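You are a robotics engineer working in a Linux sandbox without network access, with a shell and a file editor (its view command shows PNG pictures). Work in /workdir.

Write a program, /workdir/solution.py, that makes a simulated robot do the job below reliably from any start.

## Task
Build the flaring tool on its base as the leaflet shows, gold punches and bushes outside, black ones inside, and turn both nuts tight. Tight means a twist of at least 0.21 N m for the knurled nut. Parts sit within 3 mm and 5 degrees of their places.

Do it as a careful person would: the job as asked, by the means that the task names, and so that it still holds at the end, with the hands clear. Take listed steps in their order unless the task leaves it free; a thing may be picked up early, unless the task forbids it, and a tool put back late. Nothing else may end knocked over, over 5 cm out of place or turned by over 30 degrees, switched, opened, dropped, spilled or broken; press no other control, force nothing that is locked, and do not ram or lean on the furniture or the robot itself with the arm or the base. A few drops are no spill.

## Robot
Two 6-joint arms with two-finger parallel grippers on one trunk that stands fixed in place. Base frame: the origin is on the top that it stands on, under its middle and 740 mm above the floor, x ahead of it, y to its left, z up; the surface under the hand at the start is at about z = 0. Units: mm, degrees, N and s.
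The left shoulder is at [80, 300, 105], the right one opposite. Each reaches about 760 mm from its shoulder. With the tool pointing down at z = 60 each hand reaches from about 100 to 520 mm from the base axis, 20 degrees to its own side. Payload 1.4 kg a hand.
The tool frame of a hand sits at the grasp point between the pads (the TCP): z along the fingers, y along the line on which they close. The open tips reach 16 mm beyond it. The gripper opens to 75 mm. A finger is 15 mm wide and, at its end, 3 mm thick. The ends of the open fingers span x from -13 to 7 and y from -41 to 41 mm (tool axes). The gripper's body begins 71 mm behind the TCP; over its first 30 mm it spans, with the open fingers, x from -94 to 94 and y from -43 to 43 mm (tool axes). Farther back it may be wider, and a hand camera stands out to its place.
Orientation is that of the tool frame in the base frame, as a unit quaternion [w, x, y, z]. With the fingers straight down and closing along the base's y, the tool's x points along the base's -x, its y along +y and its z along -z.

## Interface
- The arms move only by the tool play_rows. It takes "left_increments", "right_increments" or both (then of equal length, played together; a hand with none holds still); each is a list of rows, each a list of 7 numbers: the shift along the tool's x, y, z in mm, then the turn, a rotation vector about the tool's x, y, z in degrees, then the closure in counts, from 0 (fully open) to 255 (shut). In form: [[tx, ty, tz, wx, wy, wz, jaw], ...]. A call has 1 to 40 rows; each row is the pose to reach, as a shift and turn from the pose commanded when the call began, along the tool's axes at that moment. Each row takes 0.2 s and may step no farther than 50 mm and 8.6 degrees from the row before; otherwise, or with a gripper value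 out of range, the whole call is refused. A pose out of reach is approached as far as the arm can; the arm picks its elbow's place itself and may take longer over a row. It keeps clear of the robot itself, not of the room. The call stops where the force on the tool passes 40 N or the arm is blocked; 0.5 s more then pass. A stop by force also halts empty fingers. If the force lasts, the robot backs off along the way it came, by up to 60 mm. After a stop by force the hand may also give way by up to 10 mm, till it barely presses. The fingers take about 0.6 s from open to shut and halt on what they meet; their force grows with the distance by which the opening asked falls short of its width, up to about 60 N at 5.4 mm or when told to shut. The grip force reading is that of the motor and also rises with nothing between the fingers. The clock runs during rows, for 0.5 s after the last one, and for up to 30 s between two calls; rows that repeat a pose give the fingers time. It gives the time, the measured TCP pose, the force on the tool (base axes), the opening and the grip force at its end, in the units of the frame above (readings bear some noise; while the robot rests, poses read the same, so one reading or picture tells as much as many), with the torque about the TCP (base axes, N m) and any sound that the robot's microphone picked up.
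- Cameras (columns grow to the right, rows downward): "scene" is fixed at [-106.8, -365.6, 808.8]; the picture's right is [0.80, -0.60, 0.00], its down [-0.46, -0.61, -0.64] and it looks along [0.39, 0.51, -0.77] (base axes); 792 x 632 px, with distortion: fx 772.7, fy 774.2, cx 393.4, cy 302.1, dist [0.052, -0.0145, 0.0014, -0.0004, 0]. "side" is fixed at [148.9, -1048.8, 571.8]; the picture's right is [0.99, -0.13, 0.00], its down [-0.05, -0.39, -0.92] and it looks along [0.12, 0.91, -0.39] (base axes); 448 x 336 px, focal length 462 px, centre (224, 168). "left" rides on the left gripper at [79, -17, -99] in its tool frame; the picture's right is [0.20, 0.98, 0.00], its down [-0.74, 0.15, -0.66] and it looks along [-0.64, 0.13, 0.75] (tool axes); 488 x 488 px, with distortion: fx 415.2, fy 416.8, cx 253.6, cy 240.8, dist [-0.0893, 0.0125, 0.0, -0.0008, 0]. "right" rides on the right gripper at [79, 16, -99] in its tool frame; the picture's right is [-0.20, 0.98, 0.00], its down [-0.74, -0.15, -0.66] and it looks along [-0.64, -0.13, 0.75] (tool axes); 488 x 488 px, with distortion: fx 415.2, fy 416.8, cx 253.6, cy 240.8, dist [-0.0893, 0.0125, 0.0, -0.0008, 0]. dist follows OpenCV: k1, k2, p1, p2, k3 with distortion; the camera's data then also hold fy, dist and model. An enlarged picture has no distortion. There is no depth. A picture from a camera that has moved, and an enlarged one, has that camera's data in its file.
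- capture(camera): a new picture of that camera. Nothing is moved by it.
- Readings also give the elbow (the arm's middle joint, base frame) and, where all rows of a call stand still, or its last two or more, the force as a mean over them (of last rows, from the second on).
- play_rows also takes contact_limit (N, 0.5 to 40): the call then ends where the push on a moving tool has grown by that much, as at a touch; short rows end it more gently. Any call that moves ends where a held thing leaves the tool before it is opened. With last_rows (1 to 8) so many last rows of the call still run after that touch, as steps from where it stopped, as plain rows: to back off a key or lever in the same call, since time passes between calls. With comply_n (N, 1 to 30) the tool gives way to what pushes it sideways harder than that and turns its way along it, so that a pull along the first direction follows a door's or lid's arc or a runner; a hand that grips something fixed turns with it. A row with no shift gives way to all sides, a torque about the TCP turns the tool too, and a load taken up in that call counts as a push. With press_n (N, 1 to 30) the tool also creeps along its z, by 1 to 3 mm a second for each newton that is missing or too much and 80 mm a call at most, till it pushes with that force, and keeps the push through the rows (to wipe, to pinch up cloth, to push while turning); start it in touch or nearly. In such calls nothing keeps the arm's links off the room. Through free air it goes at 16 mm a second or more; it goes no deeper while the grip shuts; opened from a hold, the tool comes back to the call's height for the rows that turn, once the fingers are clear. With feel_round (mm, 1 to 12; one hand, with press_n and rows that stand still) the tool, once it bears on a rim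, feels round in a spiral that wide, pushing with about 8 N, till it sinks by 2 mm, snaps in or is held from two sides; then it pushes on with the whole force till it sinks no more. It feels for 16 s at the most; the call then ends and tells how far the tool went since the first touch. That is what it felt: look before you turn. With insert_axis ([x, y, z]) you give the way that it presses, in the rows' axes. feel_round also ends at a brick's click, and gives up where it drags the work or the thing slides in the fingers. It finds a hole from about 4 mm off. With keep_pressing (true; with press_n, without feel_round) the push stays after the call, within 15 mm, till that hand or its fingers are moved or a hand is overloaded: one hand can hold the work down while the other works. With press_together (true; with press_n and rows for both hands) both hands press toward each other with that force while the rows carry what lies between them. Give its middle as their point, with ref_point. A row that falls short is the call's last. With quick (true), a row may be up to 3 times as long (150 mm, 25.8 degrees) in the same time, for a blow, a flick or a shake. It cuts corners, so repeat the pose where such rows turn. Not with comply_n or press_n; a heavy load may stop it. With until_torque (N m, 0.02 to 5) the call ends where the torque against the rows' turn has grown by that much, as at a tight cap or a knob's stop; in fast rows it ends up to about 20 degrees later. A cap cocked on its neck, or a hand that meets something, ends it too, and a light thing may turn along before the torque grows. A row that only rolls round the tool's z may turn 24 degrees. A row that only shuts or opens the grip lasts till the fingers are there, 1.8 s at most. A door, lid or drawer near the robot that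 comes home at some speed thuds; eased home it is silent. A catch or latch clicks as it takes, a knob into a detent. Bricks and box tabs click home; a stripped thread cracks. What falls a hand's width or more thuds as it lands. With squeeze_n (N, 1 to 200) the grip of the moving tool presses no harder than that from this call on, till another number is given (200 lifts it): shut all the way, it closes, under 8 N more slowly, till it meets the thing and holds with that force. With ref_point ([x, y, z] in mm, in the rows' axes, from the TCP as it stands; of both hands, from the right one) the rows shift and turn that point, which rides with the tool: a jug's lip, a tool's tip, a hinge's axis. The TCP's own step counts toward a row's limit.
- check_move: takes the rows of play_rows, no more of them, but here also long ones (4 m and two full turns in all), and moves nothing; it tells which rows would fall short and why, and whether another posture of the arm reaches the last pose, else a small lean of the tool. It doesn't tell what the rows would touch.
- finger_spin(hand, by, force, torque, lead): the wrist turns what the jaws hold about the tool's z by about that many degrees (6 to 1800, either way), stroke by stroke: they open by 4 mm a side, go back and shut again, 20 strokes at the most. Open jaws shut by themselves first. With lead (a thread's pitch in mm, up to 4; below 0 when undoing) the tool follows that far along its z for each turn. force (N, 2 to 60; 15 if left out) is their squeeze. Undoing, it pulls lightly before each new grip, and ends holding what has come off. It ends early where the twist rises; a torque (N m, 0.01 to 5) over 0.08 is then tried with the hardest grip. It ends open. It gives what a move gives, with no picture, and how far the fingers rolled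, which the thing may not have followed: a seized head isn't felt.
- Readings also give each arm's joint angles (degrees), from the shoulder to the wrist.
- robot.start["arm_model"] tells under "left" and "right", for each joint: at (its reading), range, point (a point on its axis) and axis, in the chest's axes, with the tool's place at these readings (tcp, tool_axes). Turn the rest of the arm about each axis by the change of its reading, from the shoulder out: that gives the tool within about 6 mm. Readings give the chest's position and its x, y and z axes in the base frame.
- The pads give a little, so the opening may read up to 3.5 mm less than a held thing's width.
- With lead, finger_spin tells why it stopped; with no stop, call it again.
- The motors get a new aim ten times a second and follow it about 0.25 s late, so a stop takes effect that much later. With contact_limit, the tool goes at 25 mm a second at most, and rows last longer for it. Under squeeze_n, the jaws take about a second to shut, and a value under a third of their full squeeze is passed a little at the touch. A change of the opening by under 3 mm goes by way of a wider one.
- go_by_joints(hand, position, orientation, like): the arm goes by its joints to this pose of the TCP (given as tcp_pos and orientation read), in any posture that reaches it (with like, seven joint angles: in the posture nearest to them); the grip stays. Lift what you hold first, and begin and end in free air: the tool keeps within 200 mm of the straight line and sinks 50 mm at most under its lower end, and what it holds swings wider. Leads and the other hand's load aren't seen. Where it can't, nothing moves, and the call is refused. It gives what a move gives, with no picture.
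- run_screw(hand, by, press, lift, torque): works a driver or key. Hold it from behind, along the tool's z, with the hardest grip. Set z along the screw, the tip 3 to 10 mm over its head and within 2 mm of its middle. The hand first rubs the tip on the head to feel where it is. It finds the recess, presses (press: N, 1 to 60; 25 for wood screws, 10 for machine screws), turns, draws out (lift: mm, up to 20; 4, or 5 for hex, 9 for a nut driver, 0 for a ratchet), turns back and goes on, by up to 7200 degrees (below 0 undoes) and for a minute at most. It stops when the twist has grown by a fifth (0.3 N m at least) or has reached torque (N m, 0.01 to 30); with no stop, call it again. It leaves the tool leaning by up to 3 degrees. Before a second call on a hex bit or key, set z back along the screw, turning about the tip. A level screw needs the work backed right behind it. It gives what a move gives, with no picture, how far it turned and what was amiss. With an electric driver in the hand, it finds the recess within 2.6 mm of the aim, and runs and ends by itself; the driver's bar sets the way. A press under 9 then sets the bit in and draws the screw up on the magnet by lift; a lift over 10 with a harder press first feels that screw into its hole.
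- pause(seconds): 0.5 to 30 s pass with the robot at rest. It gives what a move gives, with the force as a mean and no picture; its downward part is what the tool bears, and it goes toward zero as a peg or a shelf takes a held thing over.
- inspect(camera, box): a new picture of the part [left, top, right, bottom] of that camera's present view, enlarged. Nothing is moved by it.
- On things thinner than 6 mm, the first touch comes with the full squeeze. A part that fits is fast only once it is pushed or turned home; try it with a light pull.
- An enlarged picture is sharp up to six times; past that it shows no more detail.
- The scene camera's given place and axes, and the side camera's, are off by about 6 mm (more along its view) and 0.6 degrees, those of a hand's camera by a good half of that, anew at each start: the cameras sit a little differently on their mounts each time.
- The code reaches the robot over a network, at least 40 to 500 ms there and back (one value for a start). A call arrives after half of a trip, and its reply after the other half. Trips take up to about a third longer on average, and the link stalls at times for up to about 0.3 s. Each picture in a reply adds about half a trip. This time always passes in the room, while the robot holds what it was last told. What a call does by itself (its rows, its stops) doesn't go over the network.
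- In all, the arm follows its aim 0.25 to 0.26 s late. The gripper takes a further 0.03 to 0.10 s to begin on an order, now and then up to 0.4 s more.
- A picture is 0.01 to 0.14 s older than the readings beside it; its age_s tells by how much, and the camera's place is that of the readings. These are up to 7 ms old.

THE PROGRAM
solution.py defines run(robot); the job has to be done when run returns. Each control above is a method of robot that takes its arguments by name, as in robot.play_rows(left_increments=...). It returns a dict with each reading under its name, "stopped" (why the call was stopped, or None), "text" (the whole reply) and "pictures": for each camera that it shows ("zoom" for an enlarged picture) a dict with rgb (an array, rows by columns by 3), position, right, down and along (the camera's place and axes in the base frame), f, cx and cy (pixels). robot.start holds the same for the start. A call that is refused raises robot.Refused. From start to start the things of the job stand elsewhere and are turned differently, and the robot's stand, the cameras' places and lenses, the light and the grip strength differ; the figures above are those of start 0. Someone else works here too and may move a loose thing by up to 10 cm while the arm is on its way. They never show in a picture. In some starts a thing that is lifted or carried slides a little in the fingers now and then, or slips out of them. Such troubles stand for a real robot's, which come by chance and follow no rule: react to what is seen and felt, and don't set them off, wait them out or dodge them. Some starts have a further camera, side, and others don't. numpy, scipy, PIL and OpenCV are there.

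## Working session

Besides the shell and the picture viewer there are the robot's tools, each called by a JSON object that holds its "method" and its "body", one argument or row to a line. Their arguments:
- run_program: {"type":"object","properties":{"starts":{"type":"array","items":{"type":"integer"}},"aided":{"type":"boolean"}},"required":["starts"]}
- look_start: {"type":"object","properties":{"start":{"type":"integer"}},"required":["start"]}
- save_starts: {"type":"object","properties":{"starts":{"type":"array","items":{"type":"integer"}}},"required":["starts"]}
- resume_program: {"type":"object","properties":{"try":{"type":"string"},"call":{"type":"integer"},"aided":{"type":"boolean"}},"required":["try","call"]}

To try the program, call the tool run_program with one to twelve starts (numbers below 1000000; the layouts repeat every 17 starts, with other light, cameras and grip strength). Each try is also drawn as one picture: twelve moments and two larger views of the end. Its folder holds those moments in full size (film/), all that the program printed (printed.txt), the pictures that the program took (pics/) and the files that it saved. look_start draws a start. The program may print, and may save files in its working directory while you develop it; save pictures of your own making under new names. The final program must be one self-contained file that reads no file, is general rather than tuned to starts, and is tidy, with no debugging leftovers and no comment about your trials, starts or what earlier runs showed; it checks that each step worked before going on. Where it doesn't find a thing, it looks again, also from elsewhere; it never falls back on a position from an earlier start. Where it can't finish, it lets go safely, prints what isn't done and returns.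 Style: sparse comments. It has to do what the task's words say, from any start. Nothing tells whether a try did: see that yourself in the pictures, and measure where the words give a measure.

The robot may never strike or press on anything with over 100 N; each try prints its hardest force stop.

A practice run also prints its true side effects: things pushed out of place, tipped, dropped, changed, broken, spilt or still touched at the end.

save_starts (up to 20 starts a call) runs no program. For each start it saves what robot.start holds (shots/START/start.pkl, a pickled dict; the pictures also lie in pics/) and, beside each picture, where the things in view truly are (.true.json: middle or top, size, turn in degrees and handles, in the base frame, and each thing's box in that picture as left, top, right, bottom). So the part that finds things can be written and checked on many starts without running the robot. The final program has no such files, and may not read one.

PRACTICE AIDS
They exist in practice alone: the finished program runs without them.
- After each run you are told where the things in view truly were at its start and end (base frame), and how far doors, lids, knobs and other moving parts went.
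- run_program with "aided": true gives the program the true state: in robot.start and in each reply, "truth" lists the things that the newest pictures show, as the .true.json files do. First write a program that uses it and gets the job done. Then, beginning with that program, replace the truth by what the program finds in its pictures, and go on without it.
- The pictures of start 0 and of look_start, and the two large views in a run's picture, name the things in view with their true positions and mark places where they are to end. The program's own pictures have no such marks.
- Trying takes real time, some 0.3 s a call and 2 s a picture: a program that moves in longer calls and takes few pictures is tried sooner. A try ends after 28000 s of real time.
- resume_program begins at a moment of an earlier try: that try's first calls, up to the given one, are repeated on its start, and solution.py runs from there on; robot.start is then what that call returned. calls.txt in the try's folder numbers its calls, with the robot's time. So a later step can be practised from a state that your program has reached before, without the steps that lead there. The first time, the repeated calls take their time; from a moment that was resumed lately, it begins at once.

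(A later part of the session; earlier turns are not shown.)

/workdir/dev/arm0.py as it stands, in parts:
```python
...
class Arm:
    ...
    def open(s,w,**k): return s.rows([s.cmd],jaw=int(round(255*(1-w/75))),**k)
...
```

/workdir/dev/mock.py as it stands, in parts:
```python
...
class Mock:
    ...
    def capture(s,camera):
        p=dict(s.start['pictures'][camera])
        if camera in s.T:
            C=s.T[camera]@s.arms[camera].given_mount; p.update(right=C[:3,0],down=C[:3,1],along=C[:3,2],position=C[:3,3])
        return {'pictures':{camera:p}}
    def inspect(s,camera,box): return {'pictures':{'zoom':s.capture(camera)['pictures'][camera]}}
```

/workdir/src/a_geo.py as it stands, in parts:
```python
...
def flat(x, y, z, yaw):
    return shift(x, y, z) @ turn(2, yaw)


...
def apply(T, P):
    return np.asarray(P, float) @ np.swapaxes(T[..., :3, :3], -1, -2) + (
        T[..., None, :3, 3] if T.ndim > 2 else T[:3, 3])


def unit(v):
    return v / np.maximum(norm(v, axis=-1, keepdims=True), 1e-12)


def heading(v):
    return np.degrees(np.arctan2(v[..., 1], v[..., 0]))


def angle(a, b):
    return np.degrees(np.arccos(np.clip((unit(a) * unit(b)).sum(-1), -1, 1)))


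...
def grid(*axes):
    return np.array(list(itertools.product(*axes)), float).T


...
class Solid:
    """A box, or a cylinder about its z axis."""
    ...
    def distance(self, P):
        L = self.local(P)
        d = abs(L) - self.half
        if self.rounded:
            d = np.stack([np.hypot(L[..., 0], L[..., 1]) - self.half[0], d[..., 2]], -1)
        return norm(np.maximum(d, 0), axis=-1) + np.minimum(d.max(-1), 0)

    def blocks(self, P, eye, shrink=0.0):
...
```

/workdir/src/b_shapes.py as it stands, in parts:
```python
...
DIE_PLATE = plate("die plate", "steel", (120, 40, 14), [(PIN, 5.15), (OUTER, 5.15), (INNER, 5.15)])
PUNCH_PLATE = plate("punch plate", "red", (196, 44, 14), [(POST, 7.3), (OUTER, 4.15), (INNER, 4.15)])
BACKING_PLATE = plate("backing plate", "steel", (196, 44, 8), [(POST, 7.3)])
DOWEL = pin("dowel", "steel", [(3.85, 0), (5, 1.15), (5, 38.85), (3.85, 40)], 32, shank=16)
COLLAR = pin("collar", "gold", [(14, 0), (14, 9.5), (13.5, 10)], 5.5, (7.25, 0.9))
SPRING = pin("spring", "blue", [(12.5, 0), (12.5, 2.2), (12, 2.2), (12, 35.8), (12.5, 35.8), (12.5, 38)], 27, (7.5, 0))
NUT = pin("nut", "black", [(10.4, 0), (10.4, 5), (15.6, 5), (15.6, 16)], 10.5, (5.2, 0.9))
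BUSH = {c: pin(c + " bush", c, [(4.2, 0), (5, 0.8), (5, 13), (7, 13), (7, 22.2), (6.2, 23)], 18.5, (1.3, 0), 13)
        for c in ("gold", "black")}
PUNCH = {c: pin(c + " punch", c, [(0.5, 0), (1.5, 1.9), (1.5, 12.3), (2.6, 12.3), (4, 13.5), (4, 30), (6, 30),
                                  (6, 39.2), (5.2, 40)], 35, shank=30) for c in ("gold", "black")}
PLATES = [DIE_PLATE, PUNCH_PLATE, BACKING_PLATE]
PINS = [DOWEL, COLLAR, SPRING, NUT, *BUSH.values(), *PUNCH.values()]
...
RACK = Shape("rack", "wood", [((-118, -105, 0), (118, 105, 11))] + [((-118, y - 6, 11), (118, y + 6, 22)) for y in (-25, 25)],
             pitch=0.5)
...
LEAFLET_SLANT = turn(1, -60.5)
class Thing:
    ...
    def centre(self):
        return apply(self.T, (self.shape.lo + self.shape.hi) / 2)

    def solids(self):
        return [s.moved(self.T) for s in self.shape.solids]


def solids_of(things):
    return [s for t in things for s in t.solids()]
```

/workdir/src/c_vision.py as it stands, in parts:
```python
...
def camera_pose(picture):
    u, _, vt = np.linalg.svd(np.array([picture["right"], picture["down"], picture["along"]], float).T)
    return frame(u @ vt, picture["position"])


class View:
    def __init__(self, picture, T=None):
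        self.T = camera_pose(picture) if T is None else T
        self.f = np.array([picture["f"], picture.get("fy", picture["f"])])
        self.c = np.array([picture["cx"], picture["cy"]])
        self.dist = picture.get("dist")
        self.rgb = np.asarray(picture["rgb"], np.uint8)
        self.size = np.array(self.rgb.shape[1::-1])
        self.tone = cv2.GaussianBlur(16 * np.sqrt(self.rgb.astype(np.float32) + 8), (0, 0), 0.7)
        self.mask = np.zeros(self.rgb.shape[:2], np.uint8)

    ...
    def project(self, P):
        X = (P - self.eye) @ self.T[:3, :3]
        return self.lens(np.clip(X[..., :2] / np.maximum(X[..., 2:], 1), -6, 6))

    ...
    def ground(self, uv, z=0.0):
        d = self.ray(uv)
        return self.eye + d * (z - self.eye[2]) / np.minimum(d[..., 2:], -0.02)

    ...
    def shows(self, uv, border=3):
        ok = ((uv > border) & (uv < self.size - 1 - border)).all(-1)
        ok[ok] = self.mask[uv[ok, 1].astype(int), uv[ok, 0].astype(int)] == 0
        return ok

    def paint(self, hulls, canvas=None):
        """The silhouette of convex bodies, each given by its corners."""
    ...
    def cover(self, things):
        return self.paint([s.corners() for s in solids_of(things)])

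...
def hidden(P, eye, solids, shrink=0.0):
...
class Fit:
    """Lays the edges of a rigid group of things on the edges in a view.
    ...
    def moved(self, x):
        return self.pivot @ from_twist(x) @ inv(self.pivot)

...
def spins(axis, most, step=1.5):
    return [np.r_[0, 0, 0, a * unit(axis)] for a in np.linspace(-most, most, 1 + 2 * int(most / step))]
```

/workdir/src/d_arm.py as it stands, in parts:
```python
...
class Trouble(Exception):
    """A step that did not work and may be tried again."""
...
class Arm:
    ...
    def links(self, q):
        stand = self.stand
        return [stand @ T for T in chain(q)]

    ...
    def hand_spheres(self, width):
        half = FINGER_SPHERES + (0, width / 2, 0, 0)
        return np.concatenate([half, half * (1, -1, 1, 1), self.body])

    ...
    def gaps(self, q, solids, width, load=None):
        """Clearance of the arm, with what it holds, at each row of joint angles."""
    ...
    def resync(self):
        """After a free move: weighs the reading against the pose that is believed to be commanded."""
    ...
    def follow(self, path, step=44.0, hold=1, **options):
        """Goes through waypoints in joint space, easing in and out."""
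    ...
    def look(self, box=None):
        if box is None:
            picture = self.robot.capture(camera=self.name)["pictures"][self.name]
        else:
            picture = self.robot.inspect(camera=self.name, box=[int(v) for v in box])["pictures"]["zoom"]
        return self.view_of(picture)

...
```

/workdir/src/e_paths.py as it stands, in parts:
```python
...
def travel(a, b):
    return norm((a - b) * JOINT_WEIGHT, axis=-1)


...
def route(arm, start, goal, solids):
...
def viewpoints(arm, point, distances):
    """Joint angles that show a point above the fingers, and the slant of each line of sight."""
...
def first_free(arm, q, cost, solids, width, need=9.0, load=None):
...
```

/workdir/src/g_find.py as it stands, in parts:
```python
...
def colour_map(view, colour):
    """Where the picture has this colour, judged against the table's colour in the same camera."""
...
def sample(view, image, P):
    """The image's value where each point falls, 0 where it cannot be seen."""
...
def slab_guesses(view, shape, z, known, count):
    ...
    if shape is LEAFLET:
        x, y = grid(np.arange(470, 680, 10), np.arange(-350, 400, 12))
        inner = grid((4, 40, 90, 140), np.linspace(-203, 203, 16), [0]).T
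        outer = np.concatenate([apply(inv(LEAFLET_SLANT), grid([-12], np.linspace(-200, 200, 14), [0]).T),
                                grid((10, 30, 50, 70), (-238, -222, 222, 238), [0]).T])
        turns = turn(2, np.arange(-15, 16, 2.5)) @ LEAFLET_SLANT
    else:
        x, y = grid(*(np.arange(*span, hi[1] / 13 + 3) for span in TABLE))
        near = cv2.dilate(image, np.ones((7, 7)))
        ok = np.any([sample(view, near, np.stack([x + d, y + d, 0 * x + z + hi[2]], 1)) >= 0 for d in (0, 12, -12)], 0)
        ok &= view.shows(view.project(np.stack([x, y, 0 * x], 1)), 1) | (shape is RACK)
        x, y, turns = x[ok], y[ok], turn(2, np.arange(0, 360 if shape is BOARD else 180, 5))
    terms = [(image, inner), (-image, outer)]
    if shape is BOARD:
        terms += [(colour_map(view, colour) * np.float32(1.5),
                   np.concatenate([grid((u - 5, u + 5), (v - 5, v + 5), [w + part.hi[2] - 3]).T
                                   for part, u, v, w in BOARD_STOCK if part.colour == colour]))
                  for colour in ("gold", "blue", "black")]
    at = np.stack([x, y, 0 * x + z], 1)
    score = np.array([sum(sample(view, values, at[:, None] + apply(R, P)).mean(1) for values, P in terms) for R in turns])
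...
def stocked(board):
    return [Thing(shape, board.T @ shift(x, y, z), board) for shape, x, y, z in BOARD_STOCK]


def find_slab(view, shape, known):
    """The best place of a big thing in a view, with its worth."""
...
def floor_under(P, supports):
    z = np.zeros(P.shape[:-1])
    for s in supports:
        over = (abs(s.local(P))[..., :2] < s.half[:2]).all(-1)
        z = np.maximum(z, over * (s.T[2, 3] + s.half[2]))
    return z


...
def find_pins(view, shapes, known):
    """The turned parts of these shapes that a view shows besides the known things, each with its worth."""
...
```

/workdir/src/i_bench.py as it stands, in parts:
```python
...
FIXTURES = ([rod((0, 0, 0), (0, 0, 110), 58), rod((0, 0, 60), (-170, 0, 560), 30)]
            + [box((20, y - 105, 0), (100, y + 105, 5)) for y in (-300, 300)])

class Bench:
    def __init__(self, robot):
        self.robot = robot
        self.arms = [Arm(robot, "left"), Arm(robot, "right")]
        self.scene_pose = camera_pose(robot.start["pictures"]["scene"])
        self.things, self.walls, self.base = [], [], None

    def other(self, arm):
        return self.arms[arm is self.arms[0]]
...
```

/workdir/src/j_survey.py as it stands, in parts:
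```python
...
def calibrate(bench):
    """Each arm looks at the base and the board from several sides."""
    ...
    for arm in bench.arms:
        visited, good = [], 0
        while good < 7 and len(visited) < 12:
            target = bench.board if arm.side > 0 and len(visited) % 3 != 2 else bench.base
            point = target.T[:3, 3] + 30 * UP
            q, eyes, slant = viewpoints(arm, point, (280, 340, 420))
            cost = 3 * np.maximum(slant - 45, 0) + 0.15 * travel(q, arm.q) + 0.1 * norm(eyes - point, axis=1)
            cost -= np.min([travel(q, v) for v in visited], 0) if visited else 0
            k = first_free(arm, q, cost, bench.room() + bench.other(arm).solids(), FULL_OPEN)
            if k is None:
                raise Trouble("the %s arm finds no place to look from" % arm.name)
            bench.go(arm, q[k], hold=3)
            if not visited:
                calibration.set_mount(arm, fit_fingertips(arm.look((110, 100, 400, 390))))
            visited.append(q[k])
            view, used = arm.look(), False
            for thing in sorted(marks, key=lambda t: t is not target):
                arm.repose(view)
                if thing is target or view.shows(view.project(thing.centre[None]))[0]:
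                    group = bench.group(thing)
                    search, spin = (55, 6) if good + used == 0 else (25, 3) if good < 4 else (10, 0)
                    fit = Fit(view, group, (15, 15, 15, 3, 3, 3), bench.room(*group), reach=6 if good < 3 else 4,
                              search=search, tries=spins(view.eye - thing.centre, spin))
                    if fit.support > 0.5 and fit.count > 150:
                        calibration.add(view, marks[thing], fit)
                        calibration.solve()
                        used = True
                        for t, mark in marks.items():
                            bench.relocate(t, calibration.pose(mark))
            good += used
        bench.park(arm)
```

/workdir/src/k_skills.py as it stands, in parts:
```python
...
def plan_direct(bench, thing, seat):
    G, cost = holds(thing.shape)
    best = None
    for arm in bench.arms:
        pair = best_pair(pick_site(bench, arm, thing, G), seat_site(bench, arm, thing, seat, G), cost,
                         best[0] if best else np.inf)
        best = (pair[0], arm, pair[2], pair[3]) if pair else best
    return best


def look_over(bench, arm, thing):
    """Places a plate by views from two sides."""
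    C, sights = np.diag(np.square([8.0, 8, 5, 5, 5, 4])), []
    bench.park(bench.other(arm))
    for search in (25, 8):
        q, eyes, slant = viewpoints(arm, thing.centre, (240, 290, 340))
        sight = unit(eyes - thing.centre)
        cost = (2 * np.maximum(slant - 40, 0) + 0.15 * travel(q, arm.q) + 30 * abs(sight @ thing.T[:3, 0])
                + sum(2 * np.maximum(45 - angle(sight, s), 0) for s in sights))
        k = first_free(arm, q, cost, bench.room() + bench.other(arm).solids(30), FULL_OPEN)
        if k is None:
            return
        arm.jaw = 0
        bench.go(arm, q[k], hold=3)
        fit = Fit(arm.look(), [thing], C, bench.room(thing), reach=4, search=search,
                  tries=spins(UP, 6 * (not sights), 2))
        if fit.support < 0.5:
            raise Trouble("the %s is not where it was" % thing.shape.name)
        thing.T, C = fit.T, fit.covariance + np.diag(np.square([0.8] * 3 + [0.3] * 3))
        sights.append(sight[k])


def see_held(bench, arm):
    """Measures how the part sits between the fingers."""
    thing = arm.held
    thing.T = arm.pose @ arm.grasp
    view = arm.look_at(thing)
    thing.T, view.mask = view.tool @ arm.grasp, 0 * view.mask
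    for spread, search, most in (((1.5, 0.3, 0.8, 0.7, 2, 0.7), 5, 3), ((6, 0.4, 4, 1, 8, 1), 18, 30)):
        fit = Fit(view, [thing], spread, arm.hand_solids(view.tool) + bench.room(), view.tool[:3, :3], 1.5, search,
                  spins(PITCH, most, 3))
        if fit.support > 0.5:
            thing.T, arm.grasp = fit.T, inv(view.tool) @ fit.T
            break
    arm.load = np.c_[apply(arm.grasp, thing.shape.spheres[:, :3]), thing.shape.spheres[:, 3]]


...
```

```bash
cd /workdir; python - <<'E'
s=open('src/g_find.py').read()
a=s.index("        near = cv2.dilate(image, np.ones((7, 7)))"); b=s.index("        x, y, turns = x[ok], y[ok]")
s=s[:a]+'''        near = cv2.dilate(np.where(view.mask, 0, image), np.ones((7, 7)))
        ok = np.sum([sample(view, near, np.stack([x + u, y + v, 0 * x + z + hi[2]], 1)) > 0
                     for u, v in grid((-0.6, 0, 0.6), (-0.6, 0, 0.6)).T * hi[1]], 0) > 2
'''+s[b:]
open('src/g_find.py','w').write(s)

s=open('src/i_bench.py').read()
a=s.index('class Bench')
s=s[:a]+'''BLANKET = box((30, -900, 0), (900, 900, 42))


class Bench:
    def __init__(self, robot):
        self.robot = robot
        self.arms = [Arm(robot, "left"), Arm(robot, "right")]
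        self.scene_pose = camera_pose(robot.start["pictures"]["scene"])
        self.things, self.base, self.board = [], None, None
        self.screens, self.limits = [box((120, -900, 0), (900, 900, 105))], [680, 520, 520]
        self.white, self.refuted = {}, []

    def other(self, arm):
        return self.arms[arm is self.arms[0]]

    def room(self, *but):
        far, left, right = self.limits
        walls = [box((far, -2000, 0), (2000, 2000, 900)), box((-900, left, 0), (2000, 2000, 900)),
                 box((-900, -2000, 0), (2000, -right - 60, 150))]
        return (FIXTURES + walls + self.screens
                + solids_of(t for t in self.things if t not in but and t.on not in self.arms))

    def group(self, thing):
        return [thing] + [t for t in self.things if t.on is thing]

    def loose(self, shape=None):
        return [t for t in self.things if t.shape in ([shape] if shape else PINS + PLATES) and t.on in (None, self.board)]

    def relocate(self, thing, T):
        move = T @ inv(thing.T)
        for t in self.group(thing):
            t.T = move @ t.T

    def go(self, arm, q, hold=1):
        stopped = arm.follow(route(arm, arm.q, q, self.room() + self.other(arm).solids(30) + [BLANKET]), hold=hold)
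        if stopped:
            raise Trouble("the %s arm was stopped: %s" % (arm.name, stopped))
        if arm.held is None:
            arm.resync()

    def park(self, arm):
        if travel(arm.q, arm.rest) > 6:
            self.go(arm, arm.rest)

    def unveil(self, P):
        """Folds both arms so that they hide few of these points from the scene camera."""
        for arm in self.arms:
            read, ranked = arm.read, []
            for yaw, fold in itertools.product((-25, 0, 25, 50), ((-33, 120, 70), (-15, 120, 58), (-35, 110, 80))):
                arm.read = np.array([yaw * arm.side, *fold, 0, 0.0])
                if arm.gaps(arm.read[None], self.room(), FULL_OPEN)[0] > 9:
                    ranked.append((hidden(P, self.scene_pose[:3, 3], arm.solids()).sum() - 0.1 * yaw, list(arm.read)))
            arm.read = read
            if ranked and travel(arm.q, min(ranked)[1]) > 6:
                self.go(arm, np.array(min(ranked)[1]))

    def scene_view(self, box=None):
        if box is None:
            picture = self.robot.capture(camera="scene")["pictures"]["scene"]
        else:
            picture = self.robot.inspect(camera="scene", box=[int(v) for v in box])["pictures"]["zoom"]
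        view = View(picture, self.scene_pose)
        bodies = [Solid(s.T, s.half + 8, s.rounded) for s in FIXTURES] + self.arms[0].solids() + self.arms[1].solids()
        view.paint([s.corners() for s in bodies], view.mask)
        return self.tinted(view, "scene", box is None)

    def hand_view(self, arm):
        view = arm.look()
        view.paint([s.corners() for s in FIXTURES + self.other(arm).solids() + arm.solids()[:1]], view.mask)
        return self.tinted(view, arm.name, True)

    def tinted(self, view, camera, whole):
        """Notes the table's colour in this camera."""
        if whole:
            uv = np.int32(grid(np.arange(4, view.size[0], 6), np.arange(4, view.size[1], 6)).T)
            x, y, _ = view.ground(uv).T
            bare = (view.mask | view.cover(self.things))[uv[:, 1], uv[:, 0]] == 0
            uv = uv[bare & (x > 60) & (x < self.limits[0] - 100) & (y < self.limits[1]) & (-y < self.limits[2] - 100)]
            if len(uv) > 200:
                self.white[camera] = np.median(view.rgb[uv[:, 1], uv[:, 0]], 0)
        view.white = self.white.get(camera, np.median(view.rgb, (0, 1)))
        return view

    def widen(self, view):
        """Moves the walls out as far as bare table is seen."""
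        out, table = np.arange(500, 860, 10), colour_map(view, "table")
        for k, across in enumerate((np.arange(-500, 500, 20), np.arange(100, 700, 15), np.arange(100, 700, 15))):
            a, b = np.meshgrid(out * (1, 1, -1)[k], across, indexing="ij")
            seen = sample(view, table, np.stack([a, b, 0 * a] if k == 0 else [b, a, 0 * a], -1)).sum(1) > 6
            self.limits[k] = max([self.limits[k], *(out[seen] - 15)])

    def look_from(self, arm, point, distances, prefer=lambda sight: 0):
        """Takes an arm to where its camera has a clear view of a point; gives the line of sight, or None."""
        q, eyes, slant = viewpoints(arm, point, distances)
        cost = (2 * np.maximum(slant - 35, 0) + 0.15 * travel(q, arm.q) + prefer(unit(eyes - point))
                + 0.1 * norm(eyes - point, axis=1))
        for s in self.room():
            if s.distance(point) > 12:
                cost += 100 * np.array([s.blocks(point[None], e)[0] for e in eyes]) if s.distance(point) < 80 else 0
        self.park(self.other(arm))
        k = first_free(arm, q, cost, self.room() + self.other(arm).solids(30) + [BLANKET], FULL_OPEN)
        if k is not None:
            arm.jaw = 0
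            self.go(arm, q[k], hold=3)
            return unit(eyes[k] - point)

    def nearer(self, point):
        return self.arms[int(point[1] < 0)]
'''
s=s.replace('''        for s in self.room():
            if s.distance(point) > 12:
                cost += 100 * np.array([s.blocks(point[None], e)[0] for e in eyes]) if s.distance(point) < 80 else 0
''','''        cost += 100 * np.any([s.blocks(point, eyes) for s in self.room() if s.distance(point) > 8], 0)
''')
open('src/i_bench.py','w').write(s)

s=open('src/j_survey.py').read()
s=s.replace('bench.room() + bench.other(arm).solids(), FULL_OPEN)','bench.room() + bench.other(arm).solids(30) + [BLANKET], FULL_OPEN)')
s=s.replace("    for arm in bench.arms:\n        visited, good = [], 0\n","    for arm in bench.arms:\n        visited, good = [], 0\n        bench.park(bench.other(arm))\n")
s=s.replace("spins(view.eye - thing.centre, spin))","spins(view.eye - thing.centre, spin), keep=2)")
s=s.replace("        bench.park(arm)\n",'''        if good < 3:
            raise Trouble("the %s camera does not see the base" % arm.name)
''')
s+='''

WANTED = {PUNCH_PLATE: 1, DIE_PLATE: 1, BACKING_PLATE: 1, RACK: 1, DOWEL: 2, COLLAR: 2, SPRING: 2, NUT: 2,
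          **{shape: 2 for shape in [*BUSH.values(), *PUNCH.values()]}}


def missing(bench):
    return [shape for shape, count in WANTED.items() if sum(t.shape is shape for t in bench.things) < count]


def table_cells(bench):
    x, y = grid(np.arange(110, min(bench.limits[0] - 20, 690), 22), np.arange(20 - bench.limits[2], bench.limits[1] - 20, 22))
    P = np.stack([x, y, 0 * x], 1)
    P[:, 2] = floor_under(P, [t.solids()[0] for t in bench.things if not t.shape.round and t.shape is not LEAFLET]) + 6
    under = hidden(P, np.array([400, 0, 1e5]), solids_of(t for t in bench.things if t.shape is LEAFLET) + FIXTURES)
    return P[~under]


def sees(bench, view, P):
    return view.shows(view.project(P), 12) & ~hidden(P, view.eye, solids_of(bench.things))


def tiles(bench, view, P):
    """Enlarged parts of the scene picture that cover these points."""
    uv, size = view.project(P), view.size / 3.2
    left = np.ones(len(uv), bool)
    while left.any():
        corners = np.clip(uv[left][::3] - size / 2, 0, view.size - size)
        holds = ((uv > corners[:, None] + 14 * (corners[:, None] > 0))
                 & (uv < corners[:, None] + size - 14 * (corners[:, None] + size < view.size - 1))).all(2)
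        k = (holds & left).sum(1).argmax()
        if not (holds[k] & left).any():
            return
        left &= ~holds[k]
        yield bench.scene_view(np.r_[corners[k], corners[k] + size])


def lookouts(bench):
    """Wide views of the table, each with the closer views that go with it: the scene camera's, then the hands'."""
    P = table_cells(bench)
    unseen = np.ones(len(P), bool)
    for _ in range(2):
        bench.unveil(P[unseen])
        view = bench.scene_view()
        fresh = unseen & sees(bench, view, P)
        unseen &= ~fresh
        yield view, tiles(bench, view, P[fresh])
    for _ in range(2):
        while unseen.any():
            busy = np.min([norm(P[unseen] - t.centre, axis=1) for t in bench.things if t.shape is not LEAFLET], 0)
            crowd = (norm(P[unseen][:, None] - P[unseen], axis=2) < 110) @ (1 / (40 + busy) ** 2)
            point = P[unseen][crowd.argmax()]
            unseen &= norm(P - point, axis=1) > 35
            arm = bench.nearer(point)
            if bench.look_from(arm, point, (230, 280, 330)) is not None:
                view = bench.hand_view(arm)
                unseen &= ~(sees(bench, view, P) & (norm(P - view.eye, axis=1) < 380))
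                yield view, [view]
        unseen[:] = True


def look_over(bench, arm, thing):
    """Places a plate by views from two sides; tells whether it is there."""
    C, sights = np.diag(np.square([8.0, 8, 6, 5, 5, 4])), []
    for search in (30, 8):
        sight = bench.look_from(arm, thing.centre, (240, 290, 340), lambda s: 30 * abs(s @ thing.T[:3, 0]) + sum(
            2 * np.maximum(45 - angle(s, earlier), 0) for earlier in sights))
        if sight is None:
            break
        fit = Fit(bench.hand_view(arm), [thing], C, bench.room(thing), reach=5, search=search,
                  tries=spins(UP, 6 * (not sights), 2))
        if fit.support < 0.5:
            return False
        thing.T, C = fit.T, fit.covariance + np.diag(np.square([0.8] * 3 + [0.3] * 3))
        sights.append(sight)
    return True


def forget(bench, thing):
    bench.things.remove(thing)
    bench.refuted.append(thing)


def search(bench):
    """Looks round until every part is found."""
    if not missing(bench):
        return
    for wide, close in lookouts(bench):
        bench.widen(wide)
        plates = []
        for shape in (s for s in missing(bench) if not s.round):
            worth, thing = find_slab(wide, shape, bench.things)
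            if worth > 0.55:
                bench.things.append(thing)
                plates += [thing] * (shape in PLATES)
        shapes = [s for s in missing(bench) if s.round]
        found = [f for view in close for f in find_pins(view, shapes, bench.things)] if shapes else []
        for worth, thing in sorted(found, key=lambda f: -f[0]):
            known = bench.things + bench.refuted * (wide.dist is not None and not hasattr(wide, "arm"))
            if thing.shape in missing(bench) and all(norm(thing.centre - t.centre) > 9 for t in known if t.shape.round):
                bench.things.append(thing)
        for thing in plates:
            if not look_over(bench, bench.nearer(thing.centre), thing):
                forget(bench, thing)
        log('  missing', [s.name for s in missing(bench)], bench.limits)
        if not missing(bench) or missing(bench) == [RACK] and hasattr(wide, "arm"):
            return
    raise Trouble("cannot find the " + ", ".join(shape.name for shape in missing(bench)))


def survey(bench):
    found, P = {}, table_cells(bench)
    for _ in range(3):
        bench.unveil(P)
        view = bench.scene_view()
        bench.widen(view)
        for shape in (s for s in (BOARD, BASE, LEAFLET) if s not in found):
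            worth, thing = find_slab(view, shape, bench.things)
            if worth > 0.55:
                found[shape] = thing
                bench.things += [thing] + (stocked(thing) if shape is BOARD else [])
        P = P[~sees(bench, view, P)]
        if len(found) == 3:
            break
    if BASE not in found or BOARD not in found:
        raise Trouble("cannot find the base and the parts block")
    bench.base, bench.board = found[BASE], found[BOARD]
    for thing in (bench.base, bench.board):
        at = view.ground(view.project(thing.centre), thing.centre[2] - thing.T[2, 3])
        bench.relocate(thing, flat(*at[:2], 0, heading(thing.T[:2, 0])))
    bench.screens = [] if LEAFLET in found else [box((540, -350, 0), (900, 450, 260))]
    seen = [Thing(t.shape, t.T) for t in bench.things if t.shape is not LEAFLET]
    calibrate(bench)
    now = [t for t in bench.things if t.shape is not LEAFLET]
    fit = Fit(view, now, (10, 10, 10, 0.8, 0.8, 0.8), reach=4, search=30, tries=spins(UP, 1.5))
    bench.scene_pose = inv(fit.move) @ bench.scene_pose
    if LEAFLET in found:
        leaflet = found[LEAFLET]
        leaflet.T = inv(fit.move) @ leaflet.T
        bench.screens = [box((85, -209, 0), (160, 209, 140)).moved(leaflet.T @ inv(LEAFLET_SLANT))]
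    search(bench)
'''
s=s.replace('''    seen = [Thing(t.shape, t.T) for t in bench.things if t.shape is not LEAFLET]\n''','')
s=s.replace('''bench.refuted * (wide.dist is not None and not hasattr(wide, "arm"))''','''bench.refuted * (wide.arm is None)''').replace('''and hasattr(wide, "arm")''','''and wide.arm''')
open('src/j_survey.py','w').write(s)
s=open('src/c_vision.py').read()
s=s.replace('''        self.dist = picture.get("dist")\n''','''        self.dist, self.arm = picture.get("dist"), None\n''')
open('src/c_vision.py','w').write(s)
s=open('src/k_skills.py').read()
a=s.index('def look_over'); b=s.index('def see_held'); s=s[:a]+s[b:]
open('src/k_skills.py','w').write(s)
E
cat > /tmp/t1.py <<'E'
import sys,time,builtins; sys.path[:0]=['/workdir/dev','/workdir/src']
from mock import *
from k_skills import *
builtins.log=lambda *a:0
np.set_printoptions(suppress=True,precision=0)
b=Bench(Mock(4)); a=b.arms[0]
for yaw,fold in itertools.product((-25,25,45,50), ((-33, 120, 70), (-15, 120, 58), (-35, 110, 80))):
    q=np.array([yaw,*fold,0,0.]); L=a.links(q); P=apply(L[5],a.hand_spheres(75)[:,:3]); print(q,P.min(0),P.max(0),a.gaps(q[None],b.room(),75))
t=time.time(); P=table_cells(b); b.unveil(P); print(len(P),a.q,b.arms[1].q,time.time()-t)
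E
python /tmp/t1.py;  python dev/t_find.py | sed "s/\[ */[/g; s/\. */ /g; s/'//g" | grep -v dowel | cut -c1-200
```

```text
[-25. -33. 120.  70.   0.   0.] [ 97. 142. 144.] [301. 297. 331.] [12.]
[-25. -15. 120.  58.   0.   0.] [159. 113.  96.] [364. 269. 284.] [-10.]
[-25. -35. 110.  80.   0.   0.] [ 77. 152. 190.] [281. 306. 375.] [12.]
[ 25. -33. 120.  70.   0.   0.] [112. 303. 144.] [301. 458. 331.] [12.]
[ 25. -15. 120.  58.   0.   0.] [174. 331.  96.] [364. 487. 284.] [-10.]
[ 25. -35. 110.  80.   0.   0.] [ 92. 294. 190.] [281. 448. 375.] [12.]
[ 45. -33. 120.  70.   0.   0.] [107. 322. 144.] [272. 512. 331.] [4.]
[ 45. -15. 120.  58.   0.   0.] [156. 370.  96.] [321. 561. 284.] [-45.]
[ 45. -35. 110.  80.   0.   0.] [ 92. 307. 190.] [256. 496. 375.] [12.]
[ 50. -33. 120.  70.   0.   0.] [103. 326. 144.] [261. 522. 331.] [-6.]
[ 50. -15. 120.  58.   0.   0.] [146. 378.  96.] [305. 575. 284.] [-59.]
[ 50. -35. 110.  80.   0.   0.] [ 89. 309. 190.] [246. 505. 375.] [11.]
1150 [ 50. -35. 110.  80.  -0.  -0.] [-50. -35. 110.  80.   0.   0.] 0.30451226234436035
start 1
   [leaflet[645 -132 134 ], board[382 139 17 ], base[-13 9 -0 ]] 3 7
  MISSING punch plate
  MISSING die plate
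   0 88 [backing plate[4 6 -10 ]t2/174, rack[314 -433 9 ]] 16 3
start 13
   [leaflet[670 -84 143 ], board[409 186 25 ], base[15 6 3 ]] 3 8
   0 9 [punch plate[-3 1 8 ]t1/1, die plate[-2 1 5 ]t3/138, backing plate[5 -5 -9 ]t1/150, rack[473 -464 11 ]] 8 8
start 14
   [leaflet[648 68 138 ], board[382 259 26 ], base[2 -12 4 ]] 2 4
  MISSING die plate
   0 95 [punch plate[5 1 -8 ]t2/-151, backing plate[6 0 -8 ]t2/-169, rack[418 -325 13 ]] 9 9
start 15
   [leaflet[607 161 139 ], board[238 319 22 ], base[1 5 0 ]] 3 9
   0 92 [punch plate[-1 -4 8 ]t2/120, die plate[-0 -3 9 ]t0/100, backing plate[4 2 -6 ]t1/-161, rack[436 -184 9 ]] 12 5
start 3
   [leaflet[611 134 132 ], board[348 431 14 ], base[3 4 -3 ]] 4 4
  MISSING die plate
   0 89 [punch plate[-1 -3 9 ]t2/63, backing plate[4 2 -9 ]t1/-140, rack[374 -177 8 ]] 12 5
start 4
   [leaflet[658 -98 135 ], board[321 126 15 ], base[2 -9 -2 ]] 4 3
   0 9 [punch plate[-0 1 0 ]t2/-51, die plate[-2 3 3 ]t3/130, backing plate[3 -2 -8 ]t3/135, rack[329 -372 9 ]] 9 7
start 9
   [leaflet[620 160 139 ], board[353 431 21 ], base[9 2 3 ]] 3 9
  MISSING punch plate
  MISSING rack
   0 93 [die plate[-8 -10 13 ]t1/95, backing plate[12 3 -11 ]t1/176] 11 7
   [1 45 gold punch[-0 -0 0 ]t82/-134, 1 43 black punch[0 0 -0 ]t83/29, 1 43 gold punch[-0 -0 0 ]t82/-134, 1 34 black punch[0 0 -0 ]t0/-85, 1 33 gold punch[1 -1 -0 ]t82/-56, 1 32 gold punch[1 -1 -0 ]t
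```

```bash
cd /workdir; ls; ls src dev tools; wc -l src/*.py
```

```text
dev
pics
runs
shots
solution.py
src
start0
tools
viz
dev:
__pycache__
arm0.py
common.py
devrun.py
draw.py
edge0.py
kin0.py
mkviews.py
mock.py
sol_skills.py
t_cal.py
t_find.py
truth.py

src:
__pycache__
a_geo.py
b_shapes.py
c_vision.py
d_arm.py
e_paths.py
f_calib.py
g_find.py
h_plan.py
i_bench.py
j_survey.py
k_skills.py

tools:
__pycache__
montage.py
  143 src/a_geo.py
  128 src/b_shapes.py
  208 src/c_vision.py
  300 src/d_arm.py
   70 src/e_paths.py
   86 src/f_calib.py
  223 src/g_find.py
   83 src/h_plan.py
  115 src/i_bench.py
  182 src/j_survey.py
  160 src/k_skills.py
 1698 total
```

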